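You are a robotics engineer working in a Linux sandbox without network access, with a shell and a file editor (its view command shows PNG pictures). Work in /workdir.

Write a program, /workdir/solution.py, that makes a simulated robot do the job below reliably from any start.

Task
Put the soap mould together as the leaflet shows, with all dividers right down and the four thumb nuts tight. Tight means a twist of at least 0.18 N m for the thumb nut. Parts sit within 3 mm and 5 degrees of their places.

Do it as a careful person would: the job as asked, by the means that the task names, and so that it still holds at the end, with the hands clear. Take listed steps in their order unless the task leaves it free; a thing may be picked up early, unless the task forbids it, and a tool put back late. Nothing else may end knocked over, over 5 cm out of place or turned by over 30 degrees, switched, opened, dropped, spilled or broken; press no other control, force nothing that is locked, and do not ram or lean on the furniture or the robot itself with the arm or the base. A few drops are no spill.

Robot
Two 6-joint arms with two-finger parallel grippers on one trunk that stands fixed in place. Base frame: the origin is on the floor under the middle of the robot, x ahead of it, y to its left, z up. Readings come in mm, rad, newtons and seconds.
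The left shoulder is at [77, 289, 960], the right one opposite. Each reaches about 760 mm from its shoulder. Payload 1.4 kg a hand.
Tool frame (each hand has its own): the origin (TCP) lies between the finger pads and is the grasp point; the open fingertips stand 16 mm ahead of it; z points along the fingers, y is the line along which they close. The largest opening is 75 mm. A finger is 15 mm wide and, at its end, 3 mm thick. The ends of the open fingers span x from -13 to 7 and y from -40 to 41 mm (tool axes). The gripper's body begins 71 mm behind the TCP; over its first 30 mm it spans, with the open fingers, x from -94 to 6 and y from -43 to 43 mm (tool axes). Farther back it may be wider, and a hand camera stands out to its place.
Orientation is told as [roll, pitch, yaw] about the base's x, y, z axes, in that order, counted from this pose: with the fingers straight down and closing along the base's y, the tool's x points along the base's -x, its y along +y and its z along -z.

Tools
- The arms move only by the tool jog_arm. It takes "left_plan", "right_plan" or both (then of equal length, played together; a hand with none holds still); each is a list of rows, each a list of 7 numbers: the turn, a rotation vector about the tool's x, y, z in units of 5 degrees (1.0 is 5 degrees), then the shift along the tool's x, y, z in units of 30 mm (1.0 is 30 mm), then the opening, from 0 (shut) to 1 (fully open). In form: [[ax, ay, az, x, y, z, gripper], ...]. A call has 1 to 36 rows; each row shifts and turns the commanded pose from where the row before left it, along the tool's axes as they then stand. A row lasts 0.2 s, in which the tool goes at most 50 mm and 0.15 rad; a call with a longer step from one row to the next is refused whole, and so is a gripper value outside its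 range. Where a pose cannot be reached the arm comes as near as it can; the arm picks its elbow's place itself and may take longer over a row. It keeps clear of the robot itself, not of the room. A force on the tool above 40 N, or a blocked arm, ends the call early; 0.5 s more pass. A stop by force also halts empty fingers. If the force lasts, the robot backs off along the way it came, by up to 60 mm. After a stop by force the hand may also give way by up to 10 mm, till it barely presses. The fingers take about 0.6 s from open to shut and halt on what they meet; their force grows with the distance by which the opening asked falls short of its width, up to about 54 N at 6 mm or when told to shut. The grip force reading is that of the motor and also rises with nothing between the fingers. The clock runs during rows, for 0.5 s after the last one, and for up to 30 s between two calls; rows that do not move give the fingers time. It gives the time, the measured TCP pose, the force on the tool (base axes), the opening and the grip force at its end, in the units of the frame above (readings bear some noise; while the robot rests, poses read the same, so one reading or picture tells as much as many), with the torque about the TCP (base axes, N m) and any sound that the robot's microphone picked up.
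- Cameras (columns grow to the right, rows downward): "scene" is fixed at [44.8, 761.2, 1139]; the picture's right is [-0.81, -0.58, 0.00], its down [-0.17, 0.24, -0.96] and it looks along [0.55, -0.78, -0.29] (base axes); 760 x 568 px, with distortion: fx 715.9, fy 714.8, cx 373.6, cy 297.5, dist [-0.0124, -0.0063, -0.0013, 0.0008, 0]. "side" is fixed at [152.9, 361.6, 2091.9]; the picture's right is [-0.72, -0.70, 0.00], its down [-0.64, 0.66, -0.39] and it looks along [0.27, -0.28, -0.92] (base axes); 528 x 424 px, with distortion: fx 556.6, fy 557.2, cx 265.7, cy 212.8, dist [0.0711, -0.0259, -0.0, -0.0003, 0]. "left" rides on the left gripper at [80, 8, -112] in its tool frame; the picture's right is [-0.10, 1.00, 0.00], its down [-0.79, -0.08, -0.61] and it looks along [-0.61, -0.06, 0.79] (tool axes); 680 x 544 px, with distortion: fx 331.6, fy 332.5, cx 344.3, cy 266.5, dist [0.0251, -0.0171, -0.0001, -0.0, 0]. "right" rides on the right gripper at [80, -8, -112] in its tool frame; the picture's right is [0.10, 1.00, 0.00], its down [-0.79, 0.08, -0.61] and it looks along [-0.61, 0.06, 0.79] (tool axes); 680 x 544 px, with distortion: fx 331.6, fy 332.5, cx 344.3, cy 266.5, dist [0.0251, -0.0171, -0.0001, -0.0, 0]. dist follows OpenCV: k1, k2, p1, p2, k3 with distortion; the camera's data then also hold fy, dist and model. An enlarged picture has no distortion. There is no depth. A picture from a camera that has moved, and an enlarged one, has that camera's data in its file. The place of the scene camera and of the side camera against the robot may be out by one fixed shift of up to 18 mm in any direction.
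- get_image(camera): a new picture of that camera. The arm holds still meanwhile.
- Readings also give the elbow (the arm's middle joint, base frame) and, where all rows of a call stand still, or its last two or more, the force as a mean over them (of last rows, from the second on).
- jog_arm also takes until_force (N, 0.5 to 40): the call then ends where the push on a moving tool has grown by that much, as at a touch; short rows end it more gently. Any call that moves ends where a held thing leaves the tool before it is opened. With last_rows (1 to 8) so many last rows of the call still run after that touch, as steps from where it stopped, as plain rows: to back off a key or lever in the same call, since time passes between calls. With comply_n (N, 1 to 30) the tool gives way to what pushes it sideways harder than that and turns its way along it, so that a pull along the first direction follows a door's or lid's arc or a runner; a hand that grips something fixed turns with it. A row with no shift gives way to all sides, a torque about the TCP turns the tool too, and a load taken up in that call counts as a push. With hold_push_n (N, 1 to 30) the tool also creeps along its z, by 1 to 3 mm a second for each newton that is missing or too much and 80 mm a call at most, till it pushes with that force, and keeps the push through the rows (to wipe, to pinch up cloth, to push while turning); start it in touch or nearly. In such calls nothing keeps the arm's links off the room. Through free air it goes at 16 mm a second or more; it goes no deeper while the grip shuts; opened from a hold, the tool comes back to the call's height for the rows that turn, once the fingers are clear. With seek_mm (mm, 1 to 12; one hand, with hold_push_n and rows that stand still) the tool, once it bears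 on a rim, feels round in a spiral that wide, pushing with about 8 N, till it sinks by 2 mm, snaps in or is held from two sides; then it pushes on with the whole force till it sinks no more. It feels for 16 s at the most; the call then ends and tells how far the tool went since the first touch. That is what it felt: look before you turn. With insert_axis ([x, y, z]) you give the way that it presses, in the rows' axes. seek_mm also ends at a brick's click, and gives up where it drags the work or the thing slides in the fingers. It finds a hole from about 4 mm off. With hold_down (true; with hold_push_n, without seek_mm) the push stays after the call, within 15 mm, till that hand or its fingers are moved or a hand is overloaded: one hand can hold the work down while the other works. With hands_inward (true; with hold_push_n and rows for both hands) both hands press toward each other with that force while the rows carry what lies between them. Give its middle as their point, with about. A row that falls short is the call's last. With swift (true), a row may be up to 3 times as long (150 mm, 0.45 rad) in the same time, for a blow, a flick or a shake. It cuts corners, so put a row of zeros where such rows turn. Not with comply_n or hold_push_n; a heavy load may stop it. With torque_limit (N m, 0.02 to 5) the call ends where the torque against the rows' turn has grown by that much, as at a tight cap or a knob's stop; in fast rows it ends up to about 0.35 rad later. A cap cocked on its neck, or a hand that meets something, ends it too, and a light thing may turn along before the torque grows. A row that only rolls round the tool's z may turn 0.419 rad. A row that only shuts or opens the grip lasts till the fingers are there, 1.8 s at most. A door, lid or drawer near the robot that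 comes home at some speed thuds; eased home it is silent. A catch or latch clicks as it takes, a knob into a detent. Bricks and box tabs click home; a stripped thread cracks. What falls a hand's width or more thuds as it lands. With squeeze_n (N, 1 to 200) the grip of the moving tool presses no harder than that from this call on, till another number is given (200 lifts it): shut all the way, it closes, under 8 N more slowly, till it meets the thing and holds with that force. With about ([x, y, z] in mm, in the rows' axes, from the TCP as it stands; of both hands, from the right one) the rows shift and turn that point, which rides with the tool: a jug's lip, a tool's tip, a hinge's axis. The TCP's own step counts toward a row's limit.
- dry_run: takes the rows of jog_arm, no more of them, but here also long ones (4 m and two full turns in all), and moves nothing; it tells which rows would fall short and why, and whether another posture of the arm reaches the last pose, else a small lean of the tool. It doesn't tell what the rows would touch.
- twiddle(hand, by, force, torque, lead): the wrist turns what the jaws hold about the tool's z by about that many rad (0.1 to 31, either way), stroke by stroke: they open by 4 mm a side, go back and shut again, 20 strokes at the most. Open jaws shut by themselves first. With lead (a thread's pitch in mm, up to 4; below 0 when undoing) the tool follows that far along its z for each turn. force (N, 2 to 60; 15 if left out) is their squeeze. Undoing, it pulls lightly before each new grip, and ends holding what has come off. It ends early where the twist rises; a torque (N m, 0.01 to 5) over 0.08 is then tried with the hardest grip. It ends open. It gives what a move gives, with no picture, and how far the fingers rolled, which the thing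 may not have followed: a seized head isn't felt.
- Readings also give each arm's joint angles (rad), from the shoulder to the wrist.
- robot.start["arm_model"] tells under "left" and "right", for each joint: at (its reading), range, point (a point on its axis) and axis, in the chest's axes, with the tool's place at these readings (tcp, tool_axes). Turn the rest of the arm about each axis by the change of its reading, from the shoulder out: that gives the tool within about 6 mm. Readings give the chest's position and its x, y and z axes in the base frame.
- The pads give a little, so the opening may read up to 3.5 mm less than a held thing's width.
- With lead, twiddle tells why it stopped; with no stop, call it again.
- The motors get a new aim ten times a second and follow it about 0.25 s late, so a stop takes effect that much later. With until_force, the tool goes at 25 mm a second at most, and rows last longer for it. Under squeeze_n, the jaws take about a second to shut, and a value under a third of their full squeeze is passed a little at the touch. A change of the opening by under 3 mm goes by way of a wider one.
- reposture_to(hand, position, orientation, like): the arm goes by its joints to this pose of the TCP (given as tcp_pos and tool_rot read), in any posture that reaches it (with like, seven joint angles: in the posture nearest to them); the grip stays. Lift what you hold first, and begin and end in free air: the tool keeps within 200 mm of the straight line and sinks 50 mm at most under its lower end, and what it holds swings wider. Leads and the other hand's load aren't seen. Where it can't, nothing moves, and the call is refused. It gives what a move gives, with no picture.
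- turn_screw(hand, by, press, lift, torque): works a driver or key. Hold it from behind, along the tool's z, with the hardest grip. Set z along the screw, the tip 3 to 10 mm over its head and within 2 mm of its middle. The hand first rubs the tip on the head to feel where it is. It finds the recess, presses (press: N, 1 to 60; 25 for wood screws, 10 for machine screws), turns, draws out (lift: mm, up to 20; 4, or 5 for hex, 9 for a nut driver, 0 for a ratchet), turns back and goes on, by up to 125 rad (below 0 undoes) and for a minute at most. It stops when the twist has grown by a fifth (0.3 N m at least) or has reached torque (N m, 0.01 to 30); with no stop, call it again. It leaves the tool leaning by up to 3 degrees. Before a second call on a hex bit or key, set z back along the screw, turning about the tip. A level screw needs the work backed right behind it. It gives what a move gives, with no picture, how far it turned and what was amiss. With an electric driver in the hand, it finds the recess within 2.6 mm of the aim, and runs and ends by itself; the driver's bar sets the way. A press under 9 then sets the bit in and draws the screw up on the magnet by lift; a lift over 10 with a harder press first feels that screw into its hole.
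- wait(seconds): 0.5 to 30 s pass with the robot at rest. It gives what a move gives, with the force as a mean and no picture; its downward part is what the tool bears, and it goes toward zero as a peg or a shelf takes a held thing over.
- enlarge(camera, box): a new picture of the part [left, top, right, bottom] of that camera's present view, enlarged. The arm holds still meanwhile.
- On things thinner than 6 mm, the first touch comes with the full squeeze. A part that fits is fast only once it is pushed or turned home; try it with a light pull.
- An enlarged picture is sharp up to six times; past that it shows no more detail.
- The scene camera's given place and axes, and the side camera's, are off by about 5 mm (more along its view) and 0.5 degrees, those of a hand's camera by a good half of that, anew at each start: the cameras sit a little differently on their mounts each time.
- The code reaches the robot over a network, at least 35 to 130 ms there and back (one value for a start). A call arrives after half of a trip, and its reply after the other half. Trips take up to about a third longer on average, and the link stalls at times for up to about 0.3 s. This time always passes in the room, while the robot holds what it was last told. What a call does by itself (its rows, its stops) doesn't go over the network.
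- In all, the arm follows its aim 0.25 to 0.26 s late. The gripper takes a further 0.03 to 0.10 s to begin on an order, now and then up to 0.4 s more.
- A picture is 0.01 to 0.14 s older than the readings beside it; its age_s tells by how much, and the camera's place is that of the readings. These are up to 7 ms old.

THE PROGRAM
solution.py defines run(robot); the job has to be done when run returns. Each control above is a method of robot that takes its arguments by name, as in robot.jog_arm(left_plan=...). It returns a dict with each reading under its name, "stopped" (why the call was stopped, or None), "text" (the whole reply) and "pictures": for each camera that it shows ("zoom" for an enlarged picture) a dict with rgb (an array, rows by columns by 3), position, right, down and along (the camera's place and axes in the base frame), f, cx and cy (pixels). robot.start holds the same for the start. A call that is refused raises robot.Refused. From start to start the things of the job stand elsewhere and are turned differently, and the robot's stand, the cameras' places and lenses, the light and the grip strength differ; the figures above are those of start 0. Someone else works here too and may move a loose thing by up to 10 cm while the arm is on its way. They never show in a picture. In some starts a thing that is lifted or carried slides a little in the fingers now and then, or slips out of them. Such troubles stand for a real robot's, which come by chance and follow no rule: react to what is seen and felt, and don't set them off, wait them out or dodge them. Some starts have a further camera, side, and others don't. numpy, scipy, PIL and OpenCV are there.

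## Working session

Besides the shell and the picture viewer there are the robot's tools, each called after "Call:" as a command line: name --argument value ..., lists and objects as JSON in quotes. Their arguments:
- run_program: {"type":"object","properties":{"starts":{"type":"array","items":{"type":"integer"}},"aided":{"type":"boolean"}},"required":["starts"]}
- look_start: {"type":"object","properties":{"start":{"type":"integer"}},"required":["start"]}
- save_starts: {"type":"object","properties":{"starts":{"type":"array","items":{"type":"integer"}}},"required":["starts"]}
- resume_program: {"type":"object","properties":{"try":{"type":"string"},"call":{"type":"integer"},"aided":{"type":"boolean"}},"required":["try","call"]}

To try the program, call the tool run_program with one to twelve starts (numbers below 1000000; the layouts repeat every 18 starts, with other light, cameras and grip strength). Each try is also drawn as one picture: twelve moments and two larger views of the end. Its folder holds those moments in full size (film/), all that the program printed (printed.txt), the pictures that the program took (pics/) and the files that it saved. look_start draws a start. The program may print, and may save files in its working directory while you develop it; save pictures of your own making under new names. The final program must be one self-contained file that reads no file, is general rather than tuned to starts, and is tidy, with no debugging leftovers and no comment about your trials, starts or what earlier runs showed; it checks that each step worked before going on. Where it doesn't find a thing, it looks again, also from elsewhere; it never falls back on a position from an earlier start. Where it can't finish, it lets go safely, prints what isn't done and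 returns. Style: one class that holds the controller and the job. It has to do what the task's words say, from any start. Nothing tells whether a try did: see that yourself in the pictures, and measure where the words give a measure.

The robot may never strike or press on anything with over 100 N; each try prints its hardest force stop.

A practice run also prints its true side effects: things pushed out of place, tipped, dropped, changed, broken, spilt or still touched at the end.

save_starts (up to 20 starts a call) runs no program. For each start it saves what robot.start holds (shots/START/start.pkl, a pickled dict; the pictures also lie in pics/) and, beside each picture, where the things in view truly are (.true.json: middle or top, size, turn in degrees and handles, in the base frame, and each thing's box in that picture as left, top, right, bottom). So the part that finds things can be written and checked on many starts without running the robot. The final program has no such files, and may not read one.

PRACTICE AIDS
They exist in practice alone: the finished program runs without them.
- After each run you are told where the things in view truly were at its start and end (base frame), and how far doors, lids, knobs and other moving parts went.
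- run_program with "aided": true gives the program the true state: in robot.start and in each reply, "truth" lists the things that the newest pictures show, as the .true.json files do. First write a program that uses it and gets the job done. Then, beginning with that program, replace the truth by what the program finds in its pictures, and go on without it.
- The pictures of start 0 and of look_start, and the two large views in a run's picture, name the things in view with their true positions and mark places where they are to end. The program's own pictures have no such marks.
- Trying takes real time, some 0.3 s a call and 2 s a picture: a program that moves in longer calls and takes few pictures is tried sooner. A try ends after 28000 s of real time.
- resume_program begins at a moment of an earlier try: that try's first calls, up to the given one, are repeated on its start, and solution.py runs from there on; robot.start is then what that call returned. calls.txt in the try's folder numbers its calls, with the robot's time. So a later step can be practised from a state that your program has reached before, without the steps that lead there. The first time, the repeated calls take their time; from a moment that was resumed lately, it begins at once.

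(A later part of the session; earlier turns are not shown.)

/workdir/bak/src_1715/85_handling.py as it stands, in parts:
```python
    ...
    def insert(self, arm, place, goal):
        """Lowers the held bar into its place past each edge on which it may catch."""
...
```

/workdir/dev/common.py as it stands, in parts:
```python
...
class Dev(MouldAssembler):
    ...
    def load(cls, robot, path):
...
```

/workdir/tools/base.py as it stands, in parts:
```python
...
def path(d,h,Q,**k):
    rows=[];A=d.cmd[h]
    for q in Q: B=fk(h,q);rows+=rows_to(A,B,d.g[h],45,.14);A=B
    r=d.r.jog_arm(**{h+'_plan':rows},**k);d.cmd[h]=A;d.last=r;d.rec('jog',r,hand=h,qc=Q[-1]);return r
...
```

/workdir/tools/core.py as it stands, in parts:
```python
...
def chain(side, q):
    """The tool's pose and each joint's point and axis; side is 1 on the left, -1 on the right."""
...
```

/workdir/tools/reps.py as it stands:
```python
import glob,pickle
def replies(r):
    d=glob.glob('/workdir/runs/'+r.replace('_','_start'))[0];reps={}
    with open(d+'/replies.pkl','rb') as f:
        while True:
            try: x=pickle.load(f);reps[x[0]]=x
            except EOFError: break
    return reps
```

```bash
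cd /workdir && cat tools/sumlog.py tools/rep.py dev/common.py dev/full.py dev/nuts.py; python3 tools/sumlog.py 029_87 | tail -60
```

```text
import sys,glob,re
for r in sys.argv[1:]:
    d=glob.glob('/workdir/runs/'+r.replace('_','_start'))[0];print('==',r);caught=0;t0=0;looks=0;strokes=0;tw=[];rel=''
    for l in open(d+'/log.txt'):
        w=l.split()
        if len(w)<3: continue
        if w[1]=='saved':
            caught+=w[2]=='caught'
            if w[2] in('step','setback'):
                print('   %s t=%.0f (+%.0f) caught %d looks %d'%(w[0],t,t-t0,caught,looks),'strokes %d'%strokes if strokes else '',tw or '',rel);t0=t;caught=looks=strokes=0;tw=[];rel=''
            continue
        try: t=float(w[1])
        except ValueError: 
            if w[0]=='!!': print(l.strip()[:150])
            continue
        looks+=w[2]=='look';strokes+=w[2]=='stroke'
        if w[2]=='seen': rel=l[l.index('[['):l.index(']]')+2]
        if w[2]=='tighten': tw=[w[3],w[4]]
        if w[2] in('plan','SETBACK','found'): print(re.sub(r'(\.\d\d)\d+',r'\1',' '.join(w))[:130])
# offline access to a dev run: states and pictures by call number
import sys,os;sys.path.insert(0,'/workdir/tools')
from off import *
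import core
_src=open('/workdir/dev/common.py').read().replace("open('log.txt','w')","sys.stdout")
exec(_src)
def rundir(r): return r if '/' in r else glob.glob('/workdir/runs/'+r.replace('_','_start'))[0]
_maps={}
def picture(r,n):
    d=rundir(r)
    if d not in _maps:
        calls=[int(l.split()[0]) for l in open(d+'/calls.txt') if 'enlarge' in l]
        fs=sorted(glob.glob(d+'/pics/*zoom.png'),key=lambda f:int(os.path.basename(f).split('_')[0]))
        _maps[d]=dict(zip(calls[-len(fs):],fs))
    return pic(_maps[d][n])
class Quiet(Dev):
    def note(self,*a): pass
    def save(self,*a): pass
def load(r,n,cls=Quiet):
    return cls.load(Record(start={'time_s':0},Refused=KeyError),rundir(r)+'/state%04d.pkl'%n)
def states(r): return sorted(int(f[-8:-4]) for f in glob.glob(rundir(r)+'/state*.pkl'))
def reading_camera(p):
    return frame(p['position'],Rotation.from_matrix(np.array([p['right'],p['down'],p['along']]).T).as_matrix())
def whose(a,p):
    return min(a.arms,key=lambda arm:np.linalg.norm(a.pose(arm.camera)[:3,3]-p['position']))
from reps import replies
_R={}
def at(r,n,cls=Quiet):
    """the last saved state before call n, with the readings brought up to n"""
    if r not in _R: _R[r]=replies(r)
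    s=[x for x in states(r) if x<n][-1];a=load(r,s,cls)
    for k in range(s+1,n+1):
        if 'left_tcp_pos' in _R[r][k][3]: a.read(_R[r][k][3])
    return a
def view_at(a,r,n):
    p=picture(r,n);return a.new_view(a.left if _R[r][n][2]['camera']=='left' else a.right,p)
def confirms(r):
    """call numbers of the pictures from the hover before a pick"""
    out=[];armed=None
    for l in open(rundir(r)+'/log.txt'):
        w=l.split()
        if len(w)>3 and w[2]=='plan': armed=w[3] if w[3] in('end','side','nut') else w[3]+' '+w[4]
        if len(w)>3 and w[2]=='look' and armed: out.append((int(w[0]),armed));armed=None
        if 'SETBACK' in l: armed=None
    return out
import pickle, os, time, traceback, sys
np.set_printoptions(suppress=True, linewidth=220, precision=2, legacy='1.25')
class Tap:
    """counts calls"""
    def __init__(s, robot, n=0): s.r=robot; s.n=n; s.start=robot.start; s.Refused=robot.Refused; s.log=[]
    def __getattr__(s, k):
        f=getattr(s.r,k)
        def g(**a):
            r=f(**a); s.n+=1; pickle.dump((s.n,k,a,{x:y for x,y in r.items() if x!='pictures'}),REPLIES);REPLIES.flush(); s.t=r.get('time_s',getattr(s,'t',0))
            if 'leant' in r['text'] or 'sound' in r['text'] or 'heard' in r['text']:
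                for l in r['text'].split('\n'):
                    if 'leant' in l or 'sound' in l or 'heard' in l: L('   !!',s.n,l[:200])
            return r
        return g
FOLLOWS=[];REPLIES=open('replies.pkl','wb') if os.path.exists('calls.txt') or 'runs' in os.getcwd() else None
LOG=open('log.txt','w')
def L(*a): print(*a,file=LOG,flush=True)
def overlay(a,v,sc=1):
    im=v.rgb[:,:,::-1].copy();so=a.solids()
    for b in [p for p in a.parts if p.known]:
        s=a.edges_in(v,b,so)
        if s is None: continue
        for p,t,k in zip(s.spots,s.tangents,s.bold): cv2.line(im,tuple(((p-t)*16).astype(int).tolist()),tuple(((p+t)*16).astype(int).tolist()),(0,255,0) if k else(255,0,255),1,cv2.LINE_AA,4)
    return im
class Dev(MouldAssembler):
    def note(self, what, *a):
        n=self.robot.n;t=self.reply['time_s']
        if what=='look':
            arm,v,how=a;cv2.imwrite('o%04d_%s.jpg'%(n,arm.name[0]),overlay(self,v),[1,88])
            L(n,t,'look',arm.name,' '.join('%s %.2f/%d'%(p.name[:2],*s) for p,s in v.seen.items() if s[1]>12 and (s[0]<.75 or p.parent in self.arms or p is self.base)),*(['SHAKEN']+[x.name for x in how[0]] if how[0] else []),*(['SLID',how[2]] if how[1] else []))
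        elif what=='follow':
            arm,path,start,learn=a;last=path[-1]-path[len(path)//2]
            FOLLOWS.append(dict(n=n,side=arm.side,path=np.array(path),start=start,q=arm.q,aim=arm.aim,lag=arm.lag.copy(),learn=learn,hold=arm.holding and arm.holding.name))
            try: d=chain(arm.side,path[-1])[0][:3,3]-chain(arm.side,arm.q)[0][:3,3]
            except: d=0
            L(n,t,'  go',arm.name[0],len(path),np.round((path[-1]-arm.q)*1e3).astype(int),np.round(last*1e3).astype(int),d.round(1))
        else: L(n,t,what,*[getattr(x,'name',x) if isinstance(x,Record) else x for x in a])
    def save(self, tag=''):
        d={k:v for k,v in vars(self).items() if k not in('robot','reply','troubles')}
        def enc(x):
            return x
        class P(pickle.Pickler):
            def persistent_id(s,o):
                if o is Record: return 'R'
                for k,sh in SHAPES.items():
                    if o is sh: return 'S'+k
        with open('state%04d.pkl'%self.robot.n,'wb') as f: P(f).dump(d)
        pickle.dump(FOLLOWS,open('follows.pkl','wb'));L(self.robot.n,'saved',tag)
    @classmethod
    def load(cls, robot, path):
        class U(pickle.Unpickler):
            def persistent_load(s,k): return Record if k=='R' else SHAPES[k[1:]]
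        a=cls.__new__(cls);vars(a).update(U(open(path,'rb')).load());a.robot=Tap(robot,int(path[-8:-4]));a.reply=robot.start;a.troubles=(Setback,robot.Refused)
        for p in a.kit:
            if p.place is not None: p.place=min(PLACES[p.name],key=lambda q:abs(q-p.place).sum())
        for p in a.parts: vars(p).setdefault('doubted',False)
        vars(a).setdefault('misses',[]);vars(a).setdefault('home',None);vars(a).setdefault('slides',0);vars(a).setdefault('searches',0);vars(a).setdefault('drawings',0)
        if 0: a.intended=min(sum(PLACES.values(),[]),key=lambda q:abs(q-a.intended).sum())
        if 'left_tcp_pos' in robot.start: a.read(robot.start)
        return a
    def show(self):
        for p in self.parts:
            T=self.pose(p);L('  ',p.name,p.known,T[:3,3].round(1),np.degrees(Rotation.from_matrix(T[:3,:3]).as_euler('xyz')).round(1),round(getattr(p,'evidence',0),1),'DONE'*bool(p.done))
def steps(a,until,limit=3):
    bad=0
    while bad<limit and not until(a):
        try:
            if not a.advance(): break
            a.save('step')
        except Setback as e:
            L('SETBACK',e);print('setback',a.robot.n,e);bad+=1;a.save('setback')
    a.show();print('calls',a.robot.n)
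PATIENCE=12
class Capped(Dev):
    def advance(self):
        if self.reply['time_s']>2700: L('TIME CAP');return False
        return super().advance()
def run(robot):
    a=Capped(Tap(robot))
    try: a.run()
    except Exception:
        L(traceback.format_exc());print(traceback.format_exc()[-900:])
    a.show();print('calls',a.robot.n)
PATIENCE=5
class Nuts(Dev):
    def next_place(self):
        if not self.base.known or not any(p.done for p in self.kit): return super().next_place()
        end=next(p for p in self.kit if p.done and p.name=='end')
        free=[q for q in PLACES['nut'] if q[0,3]*end.place[0,3]>0 and not any(p.done and p.place is q for p in self.kit)]
        return ('nut',min(free,key=lambda q:carry(self.pose(self.base),q[:3,3])[0])) if free else None
    def plan(self,parts,place):
        if parts[0].name=='nut' and not any(p.done for p in self.kit if p.name=='nut'):
            if len(parts)<4 and not getattr(self,'more',0): self.more=1;self.search();parts=[p for p in self.kit if p.name=='nut' and p.known]
            self.first=getattr(self,'first',None) or min(parts,key=lambda p:self.pose(p)[1,3])
            if self.first in parts: parts=[self.first]
        return super().plan(parts,place)
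    def audit(self):
        super().audit();return True
    def advance(self):
        if self.reply['time_s']>1000: L('TIME CAP');return False
        return super().advance()
def run(robot):
    a=Nuts(Tap(robot))
    try: a.run()
    except Exception:
        L(traceback.format_exc());print(traceback.format_exc()[-900:])
    a.show();print('calls',a.robot.n)
162 384.8 plan long divider left True 0.3 0.0 [ 0. 0. 15.] 0.20
   171 t=408 (+23) caught 0 looks 1   
   187 t=436 (+29) caught 0 looks 7   [[1.9, -0.7, 0.3], [1.9, -0.3, -0.8]]
187 436.4 plan short divider right True 0.8 0.0 [26. 0. 15.] -0.20
   198 t=465 (+28) caught 0 looks 1   
   215 t=497 (+32) caught 0 looks 7   [[0.3, 0.4, -2.4], [0.3, 0.4, -2.2]]
215 496.6 plan short divider left True 0.8 0.0 [-26. 0. 15.] 0.20
   222 t=515 (+19) caught 0 looks 1   
   239 t=550 (+35) caught 0 looks 7   [[-0.6, -0.7, 0.2], [-0.6, -0.4, 0.2]]
239 550.2 plan nut right False 3.5 0.0 [-0.62 0. 4.8 ] 0.26
   246 t=580 (+30) caught 0 looks 1   
   251 t=591 (+11) caught 0 looks 1   
251 591.0 plan nut left True 1.5 0.0 [-1.86 -0.68 5.93] 0.48
   258 t=617 (+26) caught 0 looks 1   
   324 t=897 (+280) caught 0 looks 9 strokes 11 ['0.45', '0.3'] [[-0.3, -0.4, 6.3], [-0.3, -0.3, 6.4]]
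324 896.9 plan nut right True 1.9 0.0 [-1.98 0. 5.93] 0.52
   331 t=916 (+20) caught 0 looks 1   
   348 t=950 (+34) caught 0 looks 6   [[-0.1, -0.0, 6.1], [-0.1, -0.0, 6.2]]
   396 t=1185 (+235) caught 0 looks 4 strokes 10 ['0.43', '0.31'] 
396 1185.0 plan nut right True 1.4 0.0 [-0.62 0. 4.8 ] 0.26
   403 t=1203 (+18) caught 0 looks 1   
425 1252.2 SETBACK the hand has lost the nut
   426 t=1255 (+52) caught 1 looks 8 strokes 1  [[0.4, 0.2, 6.4], [0.4, 0.3, 6.4]]
433 1276.8 SETBACK the hand has lost the nut
   434 t=1279 (+24) caught 0 looks 1 strokes 1  
438 1282.5 SETBACK the nut is not on its stud
   439 t=1286 (+7) caught 0 looks 3   
   451 t=1305 (+19) caught 0 looks 8   
451 1305.0 plan nut right False 9.3 0.0 [-1.45 0. 2.11] 1.30
   459 t=1328 (+24) caught 0 looks 1   
465 1340.6 found nut 0.8
465 1340.6 SETBACK the nut is not where it was
   466 t=1346 (+18) caught 0 looks 2   
   478 t=1364 (+18) caught 0 looks 8   
478 1364.0 plan nut right True 1.3 0.0 [-0.62 0. 4.8 ] 0.26
   485 t=1383 (+19) caught 0 looks 1   
526 1454.2 SETBACK the nut does not go in
   528 t=1457 (+74) caught 7 looks 18   [[0.6, 1.7, 22.9], [0.6, 1.8, 23.1]]
573 1537.4 SETBACK the nut does not go in
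   576 t=1542 (+85) caught 7 looks 18   [[1.4, -1.5, 22.5], [1.4, -1.6, 22.7]]
621 1629.9 SETBACK the nut does not go in
   623 t=1634 (+92) caught 7 looks 18   [[-0.9, 2.1, 22.7], [-0.9, 2.2, 22.9]]
   629 t=1650 (+16) caught 0 looks 1   
   641 t=1670 (+20) caught 0 looks 8   
641 1669.8 plan nut right True 1.6 0.0 [-1.52 -1.27 5.93] 0.39
   652 t=1697 (+27) caught 0 looks 1   
697 1782.4 SETBACK the nut does not go in
   699 t=1785 (+88) caught 7 looks 18   [[-3.0, 8.1, 22.8], [-3.0, 8.2, 23.1]]
744 1858.9 SETBACK the nut does not go in
   746 t=1862 (+77) caught 7 looks 18   [[-3.2, 9.4, 23.1], [-3.1, 9.4, 23.6]]
791 1934.0 SETBACK the nut does not go in
   793 t=1937 (+75) caught 7 looks 18   [[-2.4, 10.6, 23.2], [-2.4, 10.7, 23.6]]
   799 t=1954 (+17) caught 0 looks 1   
   811 t=1973 (+20) caught 0 looks 8   
811 1973.0 plan nut right True 1.7 0.0 [-1.52 -1.27 5.93] 0.39
   820 t=1995 (+22) caught 0 looks 2   
865 2076.1 SETBACK the nut does not go in
   867 t=2079 (+84) caught 7 looks 18   [[-0.6, 4.3, 23.2], [-0.6, 4.3, 23.5]]
912 2152.1 SETBACK the nut does not go in
   915 t=2157 (+78) caught 7 looks 18   [[-0.6, 6.4, 23.2], [-0.6, 6.5, 23.6]]
```

```bash
cd /workdir && awk '$1>=415 && $1<=440' runs/029_start87/log.txt | cut -c1-200; cat > tools/t90.py <<'EOF'
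import sys;sys.path.insert(0,'/workdir/tools')
from reps import replies
import numpy as np
np.set_printoptions(suppress=True,linewidth=200,precision=2)
R=replies(sys.argv[1]);h=sys.argv[2]
for k in range(int(sys.argv[3]),int(sys.argv[4])):
    r=R[k][3]
    if h+'_tcp_pos' in r: print(k,R[k][1],np.array(r[h+'_tcp_pos']),np.array(r[h+'_joint angles']),np.array(r[h+'_force']),r[h+'_gripper_width'],r.get('stopped'))
EOF
python3 tools/t90.py 029_87 right 418 440; grep -n "LOWEST\|HIGHEST" src/10_geometry.py src/20_state.py
```

```text
415 1224.7   go r 6 [  1 -29  49 -22   1  -1] [  0   1 -14  13   0   0] [-2.6 -0.8  2. ]
415 1224.7 lowered [18.5 18.5] [ 1.1  -0.93 -0.86] [[-2.1, 1.0, 18.6], [-2.1, 1.1, 18.7]]
416 1228.2   go r 13 [ 0 11  1 -1 -2  2] [  0   1  26 -27   0   0] [-1.3 -0.3 -6. ]
416 1228.2 lowered [2.5 2.5] [ 1.1  -0.93 -0.86] [[0.8, -0.6, 6.7], [0.8, -0.6, 6.8]]
417 1229.8 pressed [[0.9, -0.8, 6.5], [0.9, -0.7, 6.6]]
419 1229.8 look right nu 0.90/20 ba 0.90/77
419 1229.8 look left en 0.71/76
419 1229.8 seen [[0.4, 0.2, 6.4], [0.4, 0.3, 6.4]] [-0.37  1.3  -0.85  0.01 -0.    0.  ]
420 1235.6   go l 22 [ -2   0  21 -20   3   2] [-363 -191  -81  582  196  -32] [ 0.1  1.  -5.3]
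421 saved onstud
422 1240.9   go r 10 [  0  17 -15  61 -10  -5] [ -22  245 -479  498 -128 -587] [-12.4  -3.4  -7.1]
422 1240.9 drifted [13.4   3.75  8.16]
424 1243.1   go r 1 [  2  26 -28  14  -8  -1] [0 0 0 0 0 0] [-0.8  2.4 -5.6]
425 1252.2   go r 20 [ -1  33   2  54 -36   9] [  82  348 -682  756  443 1243] [-16.2  -4.5 -23.1]
425 1252.2 stroke 0.0 0.12 [-1.08 17.7  19.69]
425 1252.2 SETBACK the hand has lost the nut
426 1254.6   go r 7 [  2 -14   8  -8  -3  -6] [  0  16 -74  58   0   0] [0.2 1.9 5.3]
426 saved setback
427 1260.5   go r 23 [ -3  -1 -16   7  -3  -3] [ -38 -104  326 -366 -228 -565] [3.1 0.5 5.5]
428 1260.5 look right ba 0.81/32
428 1260.5 nut 6.199177820688391 (0.8611809776181945, 34) [452.2   62.39] -1.5435192571913992
429 1263.1   go r 7 [ -3   4 -13   8  -1   4] [ -3   8  35 -46   0   2] [ 2.  -0.1  1.3]
430 1266.2   go r 7 [  1  -1 -13  33  -9  -5] [  -2   44  -88  110  -77 -387] [-4.9 -0.6  3.1]
430 1266.2 drifted [ 4.15  0.05 -5.55]
432 1268.3   go r 1 [ 1 12  0  1 -3 -1] [0 0 0 0 0 0] [-1.8  0.1 -6.1]
433 1276.8   go r 14 [  4   5  20 -14 -13  14] [   4   62 -125  159  171  763] [-3.4  3.4 -7.9]
433 1276.8 stroke 0.0 0.1 [4.74 3.88 8.1 ]
433 1276.8 SETBACK the hand has lost the nut
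434 1279.1   go r 7 [ 2  8 15 -6 -3 -3] [  0 -27  -9  36   0   0] [-2.8  0.3 -8.5]
434 saved setback
435 1282.5   go r 10 [ -2  -8 -30  12   2  -4] [   1   11    9  -45  -75 -302] [ 4.7  0.6 12.4]
436 1282.5 look right ba 0.65/75
436 1282.5 nut 7.8076450553511165 (0.7689436967339516, 32) [454.52  64.23] -1.5510257041685398
437 1282.5 look right ba 0.74/76
438 1282.5 look right ba 0.69/76
438 1282.5 nut 7.749094501021453 (0.7954297375326749, 32) [454.94  64.36] -1.5523569766442045
438 1282.5 SETBACK the nut is not on its stud
439 1286.4   go r 6 [  2   6 -26  10   0   3] [  0  11 -45  35   0   0] [1.4 1.9 3.9]
439 saved setback
440 1291.3   go l 20 [  7 -10  23 -24   4   1] [ 438   88 -125    3   66  322] [-0.  -1.7 -2.5]
440 1291.3   go r 20 [  2   6 -15   1   0  11] [  28 -393  355   75   36   98] [2.1 2.5 2. ]
420 jog_arm [544.  -37.2 847.3] [0.49 1.06 0.   0.76 0.94 1.56 0.06] [12.   7.3  1.5] 24.8 None
421 jog_arm [541.4 -37.  842.1] [0.49 1.06 0.   0.79 0.93 1.56 0.06] [-2.  -1.7 -1.7] 36.8 None
422 jog_arm [559.1 -42.  852. ] [ 0.4   1.08  0.    0.72  1.06  1.06 -1.3 ] [-15.   -4.9  -0.7] 37.0 None
423 reposture_to [553.1 -43.1 835.8] [ 0.4   1.12  0.    0.7   1.09  1.06 -1.31] [15.8  5.4  0.1] 36.8 None
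424 jog_arm [546.6 -47.  847.8] [ 0.4   1.08  0.    0.73  1.11  1.06 -1.31] [-2.3 -0.2 -4.6] 36.8 None
425 jog_arm [559.  -24.6 866.7] [0.59 1.07 0.   0.7  1.07 2.11 1.42] [-8.7 -8.6  4. ] 0.0 None
426 jog_arm [558.4 -26.8 889. ] [0.59 1.11 0.   0.54 1.21 2.12 1.42] [-10.1  -8.2  -1.5] 0.0 None
427 jog_arm [535.2 -37.  877.5] [0.5  0.72 0.   1.34 0.46 1.57 0.06] [-1.9  0.   3.3] 43.5 None
429 jog_arm [532.1 -41.7 847. ] [0.49 0.73 0.   1.45 0.33 1.57 0.06] [-0.7  1.   3.4] 43.5 None
430 jog_arm [544.  -42.1 835.7] [ 0.48  1.1   0.    0.71  1.04  1.36 -0.83] [-13.5  -7.4  -2.5] 37.4 None
431 reposture_to [540.5 -42.4 830.7] [ 0.49  1.11  0.    0.7   1.05  1.36 -0.83] [ 6.7  2.9 -0.7] 37.2 None
432 jog_arm [540.9 -41.2 847. ] [ 0.49  1.09  0.    0.69  1.07  1.36 -0.83] [ 0.2  0.5 -3.4] 37.2 None
433 jog_arm [544.4 -38.5 851.3] [0.49 1.09 0.   0.68 1.09 1.78 0.93] [-8.7 -5.3  3.6] 0.0 None
434 jog_arm [536.3 -44.6 899. ] [0.49 1.   0.   0.65 1.18 1.78 0.93] [ 6.3  4.  -1.6] 0.0 None
435 jog_arm [533.8 -38.  865.7] [0.5  1.04 0.   0.71 1.04 1.56 0.06] [-3.4 -3.3  0.6] 43.5 None
439 jog_arm [532.1 -40.1 886.4] [0.5  1.07 0.   0.58 1.15 1.56 0.06] [-12.5  -7.7  -2.6] 43.5 None
src/10_geometry.py:97:LOWEST = np.array([-2.58, -0.62, 0.42, -1.535, 0.035, -2.059])
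src/10_geometry.py:98:HIGHEST = np.array([3.0, 2.059, 3.05, 1.535, 3.106, 2.059])
```

```bash
cd /workdir && grep -n "def joints_for" -A48 src/10_geometry.py; grep -n "def friction_scale" -B3 -A16 src/10_geometry.py; grep -n "STIFFNESS\|^LAG\|^STEP\|^LEVERS\|^TIGHT\|NUT_OPENING" src/10_geometry.py
```

```text
135:def joints_for(side, pose):
136-    """The joint angles for a pose or an array of poses; NaN where the arm is too short."""
137-    hand = pose[..., :3, 3] - pose[..., :3, :3] @ WRIST_TO_TCP - [60, 300 * side, 960]
138-    x, y, z = np.moveaxis(hand, -1, 0)
139-    east, north, up = np.moveaxis(pose[..., :3, :3] @ DOWN, (-2, -1), (0, 1))
140-    swing = np.arctan2(y, x)
141-    ahead, across = (np.cos(swing) * a + np.sin(swing) * b for a, b in ((east, north), (north, -east)))
142-    pitch, roll = np.arctan2(ahead[2], up[2]), np.arcsin(np.clip(-across[2], -1, 1))
143-    out, height = np.hypot(x, y) - 20 + WRIST * np.sin(pitch), z + WRIST * np.cos(pitch)
144-    span, forearm = np.hypot(out, height), np.linalg.norm(FOREARM)
145-    span = np.where((150 < span) & (span < UPPER_ARM + forearm), span, np.nan)
146-    bend = np.arccos((span ** 2 - UPPER_ARM ** 2 - forearm ** 2) / (2 * UPPER_ARM * forearm))
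147-    shoulder = np.arctan2(out, height) - np.arctan2(forearm * np.sin(bend),
148-                                                    UPPER_ARM + forearm * np.cos(bend))
149-    elbow = bend + np.arctan2(FOREARM[2], FOREARM[0])
150-    return np.stack([-side * swing, shoulder, elbow, pitch + np.pi - shoulder - elbow,
151-                     side * roll + np.pi / 2, side * np.arctan2(across[0], across[1])], -1)
152-
153-
154-def jacobian(points, axes, about):
155-    return np.vstack([np.cross(axes, about - points).T, axes.T])
156-
157-
158-def gravity_torques(pose, points, axes):
159-    centres = np.vstack([(points[1:4] + points[2:5]) / 2, points[4], carry(pose, [-44, 0, -100])])
160-    weights = -9.81e-3 * LINK_MASSES[:, None] * Z
161-    return np.array([0.0] + [axes[j] @ np.cross(centres[j - 1:] - points[j], weights[j - 1:]).sum(0)
162-                             for j in range(1, 6)])
163-
164-
165-def friction_scale(side, q):
166-    """The shoulder's friction grows with the weight that it bears."""
167-    return np.r_[1, (gravity_torques(*chain(side, q))[1] + 2) / 12.2, np.ones(4)]
168-
169-
170-def corners(low, high):
171-    return np.array(list(itertools.product(*zip(low, high))), float)
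172-
173-
174-def finger_piece(*levels):
175-    return np.array([(x, y, z) for z, back, thickness in levels
176-                     for x in (back, 7) for y in (0, thickness)], float)
177-
178-
179-# Convex pieces in the tool's axes; a finger's y counts outward from its pad.
180-FINGER = [finger_piece((16, -8, 3), (0, -17, 5)), finger_piece((0, -17, 5), (-30, -46, 16)),
181-          finger_piece((-30, -46, 16), (-58, -94, 24), (-71, -94, 24))]
182-PALM = corners((-94, -48, -101), (7, 48, -66))
183-MOTOR = corners((-80, -32, -250), (-10, 32, -101))
162-                             for j in range(1, 6)])
163-
164-
165:def friction_scale(side, q):
166-    """The shoulder's friction grows with the weight that it bears."""
167-    return np.r_[1, (gravity_torques(*chain(side, q))[1] + 2) / 12.2, np.ones(4)]
168-
169-
170-def corners(low, high):
171-    return np.array(list(itertools.product(*zip(low, high))), float)
172-
173-
174-def finger_piece(*levels):
175-    return np.array([(x, y, z) for z, back, thickness in levels
176-                     for x in (back, 7) for y in (0, thickness)], float)
177-
178-
179-# Convex pieces in the tool's axes; a finger's y counts outward from its pad.
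180-FINGER = [finger_piece((16, -8, 3), (0, -17, 5)), finger_piece((0, -17, 5), (-30, -46, 16)),
181-          finger_piece((-30, -46, 16), (-58, -94, 24), (-71, -94, 24))]
100:STIFFNESS = np.array([80, 80, 80, 10, 10, 10]) * 1000.0  # N mm per rad
101:LAG = np.array([[5.5, 22, 12, 13, 13, 12], [-5.5, -31, -18, -11, -13, -12]]) / 1000  # forth, back
103:STEP = np.array([0.9, 0.6, 0.6, 1.0, 1.5, 2.0]) / 1000  # smaller moves aren't worth making
104:LEVERS = np.array([420, 420, 330, 260, 240, 240])  # about how far each joint moves hand and load
390:NUT_OPENING = 37.0
391:TIGHT = 0.29  # N m, well over the least twist that counts as tight
```

```bash
cd /workdir && cat > tools/t91.py <<'EOF'
import sys,glob,pickle,re;sys.path.insert(0,'/workdir/tools')
from core import *
np.set_printoptions(suppress=True,linewidth=200,precision=2)
rows=[]
for d in sorted(glob.glob('/workdir/runs/02[89]_start*')):
    F={f['n']:f for f in pickle.load(open(d+'/follows.pkl','rb'))}
    L=[l.split() for l in open(d+'/log.txt')]
    cur=[]
    for i,w in enumerate(L):
        if len(w)>2 and w[2]=='stroke' and int(w[0]) in F:
            f=F[int(w[0])];p=f['path']
            off=np.array([float(x) for x in re.findall(r'-?\d+\.?\d*',' '.join(w[5:]))])
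            T=chain(f['side'],p[len(p)//2])[0]
            cur.append((p[:,2].min(),p[:,2].max(),np.arccos(-T[2,2]),np.linalg.norm(off),len(p),abs(p[:,3]).max(),abs(p[:,4]-np.pi/2).max(),abs(p[:,5]).max(),f['side']))
        if len(w)>2 and w[2]=='drifted': cur.append(None)
        if len(w)>2 and w[1]=='saved' and cur:
            s=np.array([c for c in cur if c]);dr=sum(c is None for c in cur)
            if len(s): rows.append([int(d.split('start')[1]),int(w[0]),len(s),dr,*np.median(s,0),s[:,3].max()])
            cur=[]
rows=np.array(rows)
print('start call strokes drifts minElbow maxElbow lean off rows |pitch| |roll| |turn| side maxoff')
for r in rows[rows[:,4].argsort()]: print('%d %4d  n%2d d%2d  el %.2f %.2f lean %.2f off %.1f rows %d  p%.2f r%.2f t%.2f s%d max %.1f'%tuple(r))
EOF
python3 tools/t91.py
```

```text
start call strokes drifts minElbow maxElbow lean off rows |pitch| |roll| |turn| side maxoff
80  538  n14 d 0  el 0.68 1.39 lean 0.48 off 4.1 rows 20  p1.26 r0.52 t1.40 s-1 max 6.1
87  434  n 1 d 1  el 0.69 0.82 lean 0.37 off 10.2 rows 14  p1.07 r0.20 t0.94 s-1 max 10.2
87  426  n 1 d 1  el 0.71 1.40 lean 0.64 off 26.5 rows 20  p1.12 r0.51 t1.42 s-1 max 26.5
90  573  n14 d 7  el 0.74 1.42 lean 0.58 off 1.8 rows 20  p1.15 r0.51 t1.41 s-1 max 8.6
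90  403  n18 d13  el 0.74 0.88 lean 0.22 off 2.4 rows 15  p1.20 r0.23 t0.98 s1 max 7.2
89  634  n14 d 1  el 0.74 0.95 lean 0.25 off 3.0 rows 20  p1.25 r0.26 t1.35 s-1 max 4.6
93  423  n18 d18  el 0.75 0.89 lean 0.27 off 2.8 rows 15  p1.15 r0.26 t1.01 s1 max 7.6
93  600  n13 d16  el 0.75 1.42 lean 0.59 off 3.8 rows 20  p1.15 r0.55 t1.39 s-1 max 6.1
75  560  n14 d 0  el 0.76 1.42 lean 0.58 off 4.4 rows 20  p1.14 r0.55 t1.38 s-1 max 5.9
72  424  n13 d 0  el 0.76 1.41 lean 0.48 off 2.3 rows 20  p1.22 r0.53 t1.36 s1 max 4.0
79  494  n20 d 0  el 0.78 0.89 lean 0.17 off 3.6 rows 14  p1.21 r0.22 t0.86 s1 max 5.7
73  644  n11 d 0  el 0.78 1.05 lean 0.32 off 2.9 rows 24  p1.24 r0.32 t1.63 s-1 max 4.5
74  584  n13 d 0  el 0.78 1.00 lean 0.27 off 3.2 rows 21  p1.24 r0.29 t1.43 s-1 max 4.7
91  546  n11 d 0  el 0.78 1.05 lean 0.32 off 2.8 rows 24  p1.24 r0.32 t1.62 s-1 max 5.5
83  543  n11 d 0  el 0.79 1.06 lean 0.32 off 1.4 rows 24  p1.24 r0.26 t1.63 s-1 max 3.2
75  393  n14 d 0  el 0.79 1.43 lean 0.53 off 3.8 rows 20  p1.16 r0.56 t1.39 s1 max 5.8
72  597  n14 d 0  el 0.81 1.39 lean 0.58 off 3.3 rows 18  p1.06 r0.50 t1.30 s-1 max 6.5
83  403  n11 d 0  el 0.85 1.12 lean 0.31 off 1.9 rows 26  p1.25 r0.27 t1.65 s1 max 3.0
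92  363  n12 d 1  el 0.86 1.09 lean 0.24 off 3.8 rows 23  p1.25 r0.28 t1.51 s1 max 4.6
86  449  n10 d 0  el 0.87 1.15 lean 0.34 off 2.7 rows 26  p1.24 r0.31 t1.79 s-1 max 3.8
77  524  n 1 d 0  el 0.88 1.14 lean 0.27 off 12.4 rows 25  p1.27 r0.27 t1.71 s-1 max 12.4
77  472  n 1 d 0  el 0.89 1.15 lean 0.27 off 11.7 rows 26  p1.27 r0.27 t1.71 s-1 max 11.7
77  478  n 1 d 0  el 0.89 1.15 lean 0.27 off 11.8 rows 26  p1.27 r0.27 t1.71 s-1 max 11.8
77  460  n 1 d 0  el 0.89 1.15 lean 0.27 off 11.5 rows 26  p1.27 r0.27 t1.71 s-1 max 11.5
77  506  n 2 d 0  el 0.89 1.15 lean 0.27 off 9.4 rows 26  p1.27 r0.27 t1.71 s-1 max 12.3
77  466  n 1 d 0  el 0.89 1.15 lean 0.27 off 9.0 rows 26  p1.27 r0.27 t1.71 s-1 max 9.0
77  518  n 1 d 0  el 0.89 1.15 lean 0.27 off 12.4 rows 26  p1.26 r0.27 t1.71 s-1 max 12.4
77  498  n 6 d 0  el 0.89 1.15 lean 0.27 off 5.9 rows 26  p1.27 r0.27 t1.71 s-1 max 11.9
77  512  n 1 d 0  el 0.89 1.15 lean 0.27 off 11.1 rows 26  p1.26 r0.27 t1.71 s-1 max 11.1
77  454  n 6 d 0  el 0.89 1.15 lean 0.27 off 5.5 rows 26  p1.27 r0.27 t1.71 s-1 max 10.1
74  438  n11 d 0  el 0.89 1.13 lean 0.24 off 5.5 rows 24  p1.26 r0.28 t1.61 s1 max 8.3
78  432  n11 d 0  el 0.90 1.13 lean 0.25 off 2.6 rows 24  p1.25 r0.26 t1.61 s-1 max 3.6
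82  425  n11 d 0  el 0.90 1.15 lean 0.26 off 3.1 rows 26  p1.27 r0.26 t1.73 s-1 max 4.6
77  530  n 1 d 0  el 0.90 1.14 lean 0.27 off 13.8 rows 24  p1.23 r0.27 t1.61 s-1 max 13.8
92  534  n11 d 4  el 0.91 1.17 lean 0.27 off 2.6 rows 26  p1.25 r0.30 t1.75 s-1 max 3.6
88  472  n10 d 2  el 0.93 1.17 lean 0.31 off 5.4 rows 26  p1.20 r0.27 t1.76 s-1 max 5.9
87  324  n11 d 2  el 0.94 1.18 lean 0.25 off 3.2 rows 26  p1.25 r0.28 t1.70 s1 max 4.4
81  537  n11 d 0  el 0.94 1.17 lean 0.22 off 2.8 rows 24  p1.26 r0.28 t1.64 s-1 max 3.7
95  517  n11 d 1  el 0.95 1.19 lean 0.27 off 1.7 rows 26  p1.24 r0.27 t1.71 s-1 max 3.2
73  462  n10 d 0  el 1.03 1.25 lean 0.24 off 4.4 rows 26  p1.23 r0.28 t1.73 s1 max 6.6
77  348  n10 d 0  el 1.04 1.26 lean 0.24 off 3.4 rows 26  p1.23 r0.28 t1.76 s1 max 5.9
94  344  n10 d 1  el 1.04 1.28 lean 0.31 off 1.9 rows 26  p1.18 r0.26 t1.76 s1 max 2.6
95  375  n10 d 0  el 1.04 1.26 lean 0.24 off 2.0 rows 26  p1.22 r0.28 t1.76 s1 max 2.7
91  400  n10 d 1  el 1.06 1.27 lean 0.24 off 3.9 rows 26  p1.21 r0.28 t1.73 s1 max 5.4
79  648  n10 d 0  el 1.06 1.29 lean 0.31 off 1.8 rows 27  p1.18 r0.27 t1.82 s-1 max 2.2
94  483  n11 d 1  el 1.08 1.29 lean 0.30 off 2.3 rows 26  p1.15 r0.31 t1.73 s-1 max 5.0
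76  443  n10 d 0  el 1.12 1.34 lean 0.31 off 2.5 rows 26  p1.15 r0.26 t1.76 s1 max 3.4
89  488  n10 d 0  el 1.14 1.36 lean 0.30 off 1.9 rows 27  p1.15 r0.30 t1.81 s1 max 2.7
76  575  n10 d 0  el 1.14 1.35 lean 0.30 off 2.5 rows 26  p1.12 r0.31 t1.73 s-1 max 4.1
84  303  n10 d 0  el 1.22 1.41 lean 0.33 off 2.1 rows 26  p1.06 r0.28 t1.75 s1 max 2.9
84  431  n10 d 0  el 1.22 1.41 lean 0.24 off 1.7 rows 26  p1.14 r0.31 t1.74 s-1 max 2.6
81  364  n10 d 0  el 1.26 1.45 lean 0.22 off 3.3 rows 26  p1.14 r0.26 t1.76 s1 max 4.3
80  381  n10 d 0  el 1.27 1.46 lean 0.33 off 2.5 rows 26  p1.03 r0.28 t1.74 s1 max 4.6
86  302  n10 d 1  el 1.30 1.48 lean 0.25 off 2.6 rows 26  p1.10 r0.31 t1.74 s1 max 4.7
88  330  n10 d 1  el 1.31 1.51 lean 0.28 off 2.1 rows 27  p1.08 r0.28 t1.82 s1 max 3.1
82  285  n10 d 0  el 1.34 1.53 lean 0.27 off 2.3 rows 26  p1.09 r0.27 t1.80 s1 max 2.8
78  296  n10 d 0  el 1.37 1.55 lean 0.33 off 3.6 rows 27  p1.03 r0.31 t1.82 s1 max 5.0
86  509  n 7 d 0  el 1.40 1.57 lean 0.26 off 6.7 rows 26  p1.06 r0.31 t1.75 s1 max 8.8
80  603  n10 d 0  el 1.68 1.82 lean 0.22 off 4.4 rows 26  p0.97 r0.29 t1.74 s-1 max 5.3
93  670  n10 d 0  el 1.73 1.88 lean 0.32 off 1.8 rows 27  p0.89 r0.29 t1.82 s-1 max 2.7
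72  673  n10 d 0  el 1.73 1.87 lean 0.31 off 2.3 rows 26  p0.86 r0.26 t1.74 s-1 max 3.1
75  632  n10 d 0  el 1.75 1.89 lean 0.32 off 1.0 rows 27  p0.88 r0.29 t1.82 s-1 max 2.2
89  710  n10 d 0  el 1.75 1.88 lean 0.24 off 2.7 rows 26  p0.92 r0.27 t1.76 s-1 max 4.1
90  645  n10 d 0  el 1.75 1.89 lean 0.31 off 2.1 rows 26  p0.85 r0.26 t1.74 s-1 max 2.9
79  577  n10 d 0  el 1.76 1.91 lean 0.16 off 4.3 rows 26  p1.01 r0.30 t1.79 s1 max 5.6
72  496  n10 d 0  el 1.76 1.91 lean 0.22 off 2.4 rows 27  p0.96 r0.28 t1.82 s1 max 4.1
90  476  n10 d 0  el 1.77 1.92 lean 0.22 off 3.0 rows 27  p0.96 r0.28 t1.81 s1 max 4.2
73  710  n10 d 0  el 1.78 1.92 lean 0.32 off 2.7 rows 26  p0.83 r0.32 t1.72 s-1 max 3.5
75  480  n10 d 0  el 1.79 1.93 lean 0.27 off 6.1 rows 26  p0.88 r0.30 t1.74 s1 max 7.7
91  611  n10 d 1  el 1.80 1.94 lean 0.32 off 1.8 rows 27  p0.85 r0.32 t1.82 s-1 max 3.7
93  495  n10 d 1  el 1.81 1.94 lean 0.27 off 3.7 rows 26  p0.87 r0.30 t1.74 s1 max 5.4
86  536  n 3 d 0  el 1.82 1.96 lean 0.34 off 2.6 rows 26  p0.83 r0.31 t1.79 s-1 max 2.6
82  487  n10 d 0  el 1.83 1.96 lean 0.26 off 2.1 rows 26  p0.87 r0.26 t1.74 s-1 max 3.5
83  607  n10 d 0  el 1.84 1.97 lean 0.31 off 2.5 rows 26  p0.82 r0.26 t1.74 s-1 max 4.2
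74  652  n10 d 0  el 1.84 1.97 lean 0.27 off 2.8 rows 26  p0.86 r0.30 t1.74 s-1 max 3.7
78  514  n10 d 0  el 1.85 1.99 lean 0.25 off 1.1 rows 27  p0.90 r0.26 t1.81 s-1 max 2.5
92  438  n10 d 0  el 1.86 2.00 lean 0.24 off 3.2 rows 27  p0.91 r0.28 t1.82 s1 max 3.7
81  608  n10 d 0  el 1.86 1.99 lean 0.22 off 1.0 rows 26  p0.90 r0.28 t1.74 s-1 max 2.6
88  551  n10 d 0  el 1.86 1.99 lean 0.31 off 2.6 rows 26  p0.81 r0.27 t1.76 s-1 max 4.1
74  517  n10 d 0  el 1.88 2.02 lean 0.24 off 3.3 rows 27  p0.90 r0.28 t1.81 s1 max 4.1
77  615  n10 d 0  el 1.89 2.03 lean 0.26 off 4.2 rows 27  p0.88 r0.27 t1.82 s-1 max 7.4
83  479  n10 d 0  el 1.92 2.05 lean 0.31 off 1.9 rows 26  p0.82 r0.27 t1.74 s1 max 3.7
95  587  n10 d 2  el 1.92 2.06 lean 0.26 off 1.6 rows 27  p0.86 r0.27 t1.81 s-1 max 3.6
92  622  n10 d 4  el 1.93 2.06 lean 0.27 off 1.5 rows 26  p0.82 r0.30 t1.74 s-1 max 2.3
87  396  n10 d 2  el 1.95 2.08 lean 0.25 off 2.0 rows 27  p0.86 r0.28 t1.82 s1 max 3.8
95  447  n10 d 1  el 1.96 2.08 lean 0.23 off 2.0 rows 26  p0.85 r0.28 t1.76 s1 max 2.7
77  420  n10 d 0  el 1.96 2.08 lean 0.23 off 1.4 rows 26  p0.85 r0.28 t1.77 s1 max 3.0
94  415  n10 d 2  el 1.96 2.09 lean 0.31 off 2.1 rows 26  p0.81 r0.27 t1.76 s1 max 3.6
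73  552  n10 d 0  el 1.98 2.11 lean 0.24 off 5.3 rows 26  p0.84 r0.28 t1.73 s1 max 6.3
76  512  n10 d 0  el 2.00 2.13 lean 0.31 off 2.2 rows 26  p0.80 r0.27 t1.76 s1 max 3.2
94  548  n11 d 1  el 2.01 2.13 lean 0.30 off 1.6 rows 26  p0.78 r0.31 t1.73 s-1 max 3.1
91  475  n10 d 0  el 2.02 2.14 lean 0.24 off 1.1 rows 26  p0.83 r0.28 t1.73 s1 max 2.0
79  709  n10 d 0  el 2.02 2.15 lean 0.31 off 1.5 rows 27  p0.80 r0.27 t1.83 s-1 max 1.8
76  636  n10 d 0  el 2.03 2.14 lean 0.30 off 1.6 rows 26  p0.77 r0.31 t1.73 s-1 max 2.3
84  367  n10 d 0  el 2.04 2.16 lean 0.33 off 1.0 rows 26  p0.74 r0.28 t1.75 s1 max 1.7
89  563  n10 d 3  el 2.05 2.18 lean 0.30 off 1.7 rows 27  p0.80 r0.30 t1.82 s1 max 3.1
84  507  n10 d 1  el 2.07 2.18 lean 0.23 off 1.5 rows 26  p0.82 r0.31 t1.74 s-1 max 2.9
81  451  n10 d 0  el 2.11 2.22 lean 0.22 off 2.0 rows 26  p0.83 r0.26 t1.77 s1 max 2.2
80  460  n10 d 0  el 2.13 2.24 lean 0.33 off 1.5 rows 26  p0.72 r0.28 t1.75 s1 max 1.7
88  406  n10 d 2  el 2.15 2.28 lean 0.28 off 2.9 rows 27  p0.78 r0.28 t1.82 s1 max 3.8
86  383  n10 d 3  el 2.16 2.27 lean 0.25 off 2.6 rows 26  p0.79 r0.31 t1.74 s1 max 3.6
82  350  n10 d 0  el 2.16 2.28 lean 0.27 off 1.1 rows 26  p0.80 r0.27 t1.81 s1 max 1.8
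78  368  n10 d 0  el 2.19 2.31 lean 0.32 off 4.7 rows 27  p0.74 r0.31 t1.82 s1 max 6.7
```

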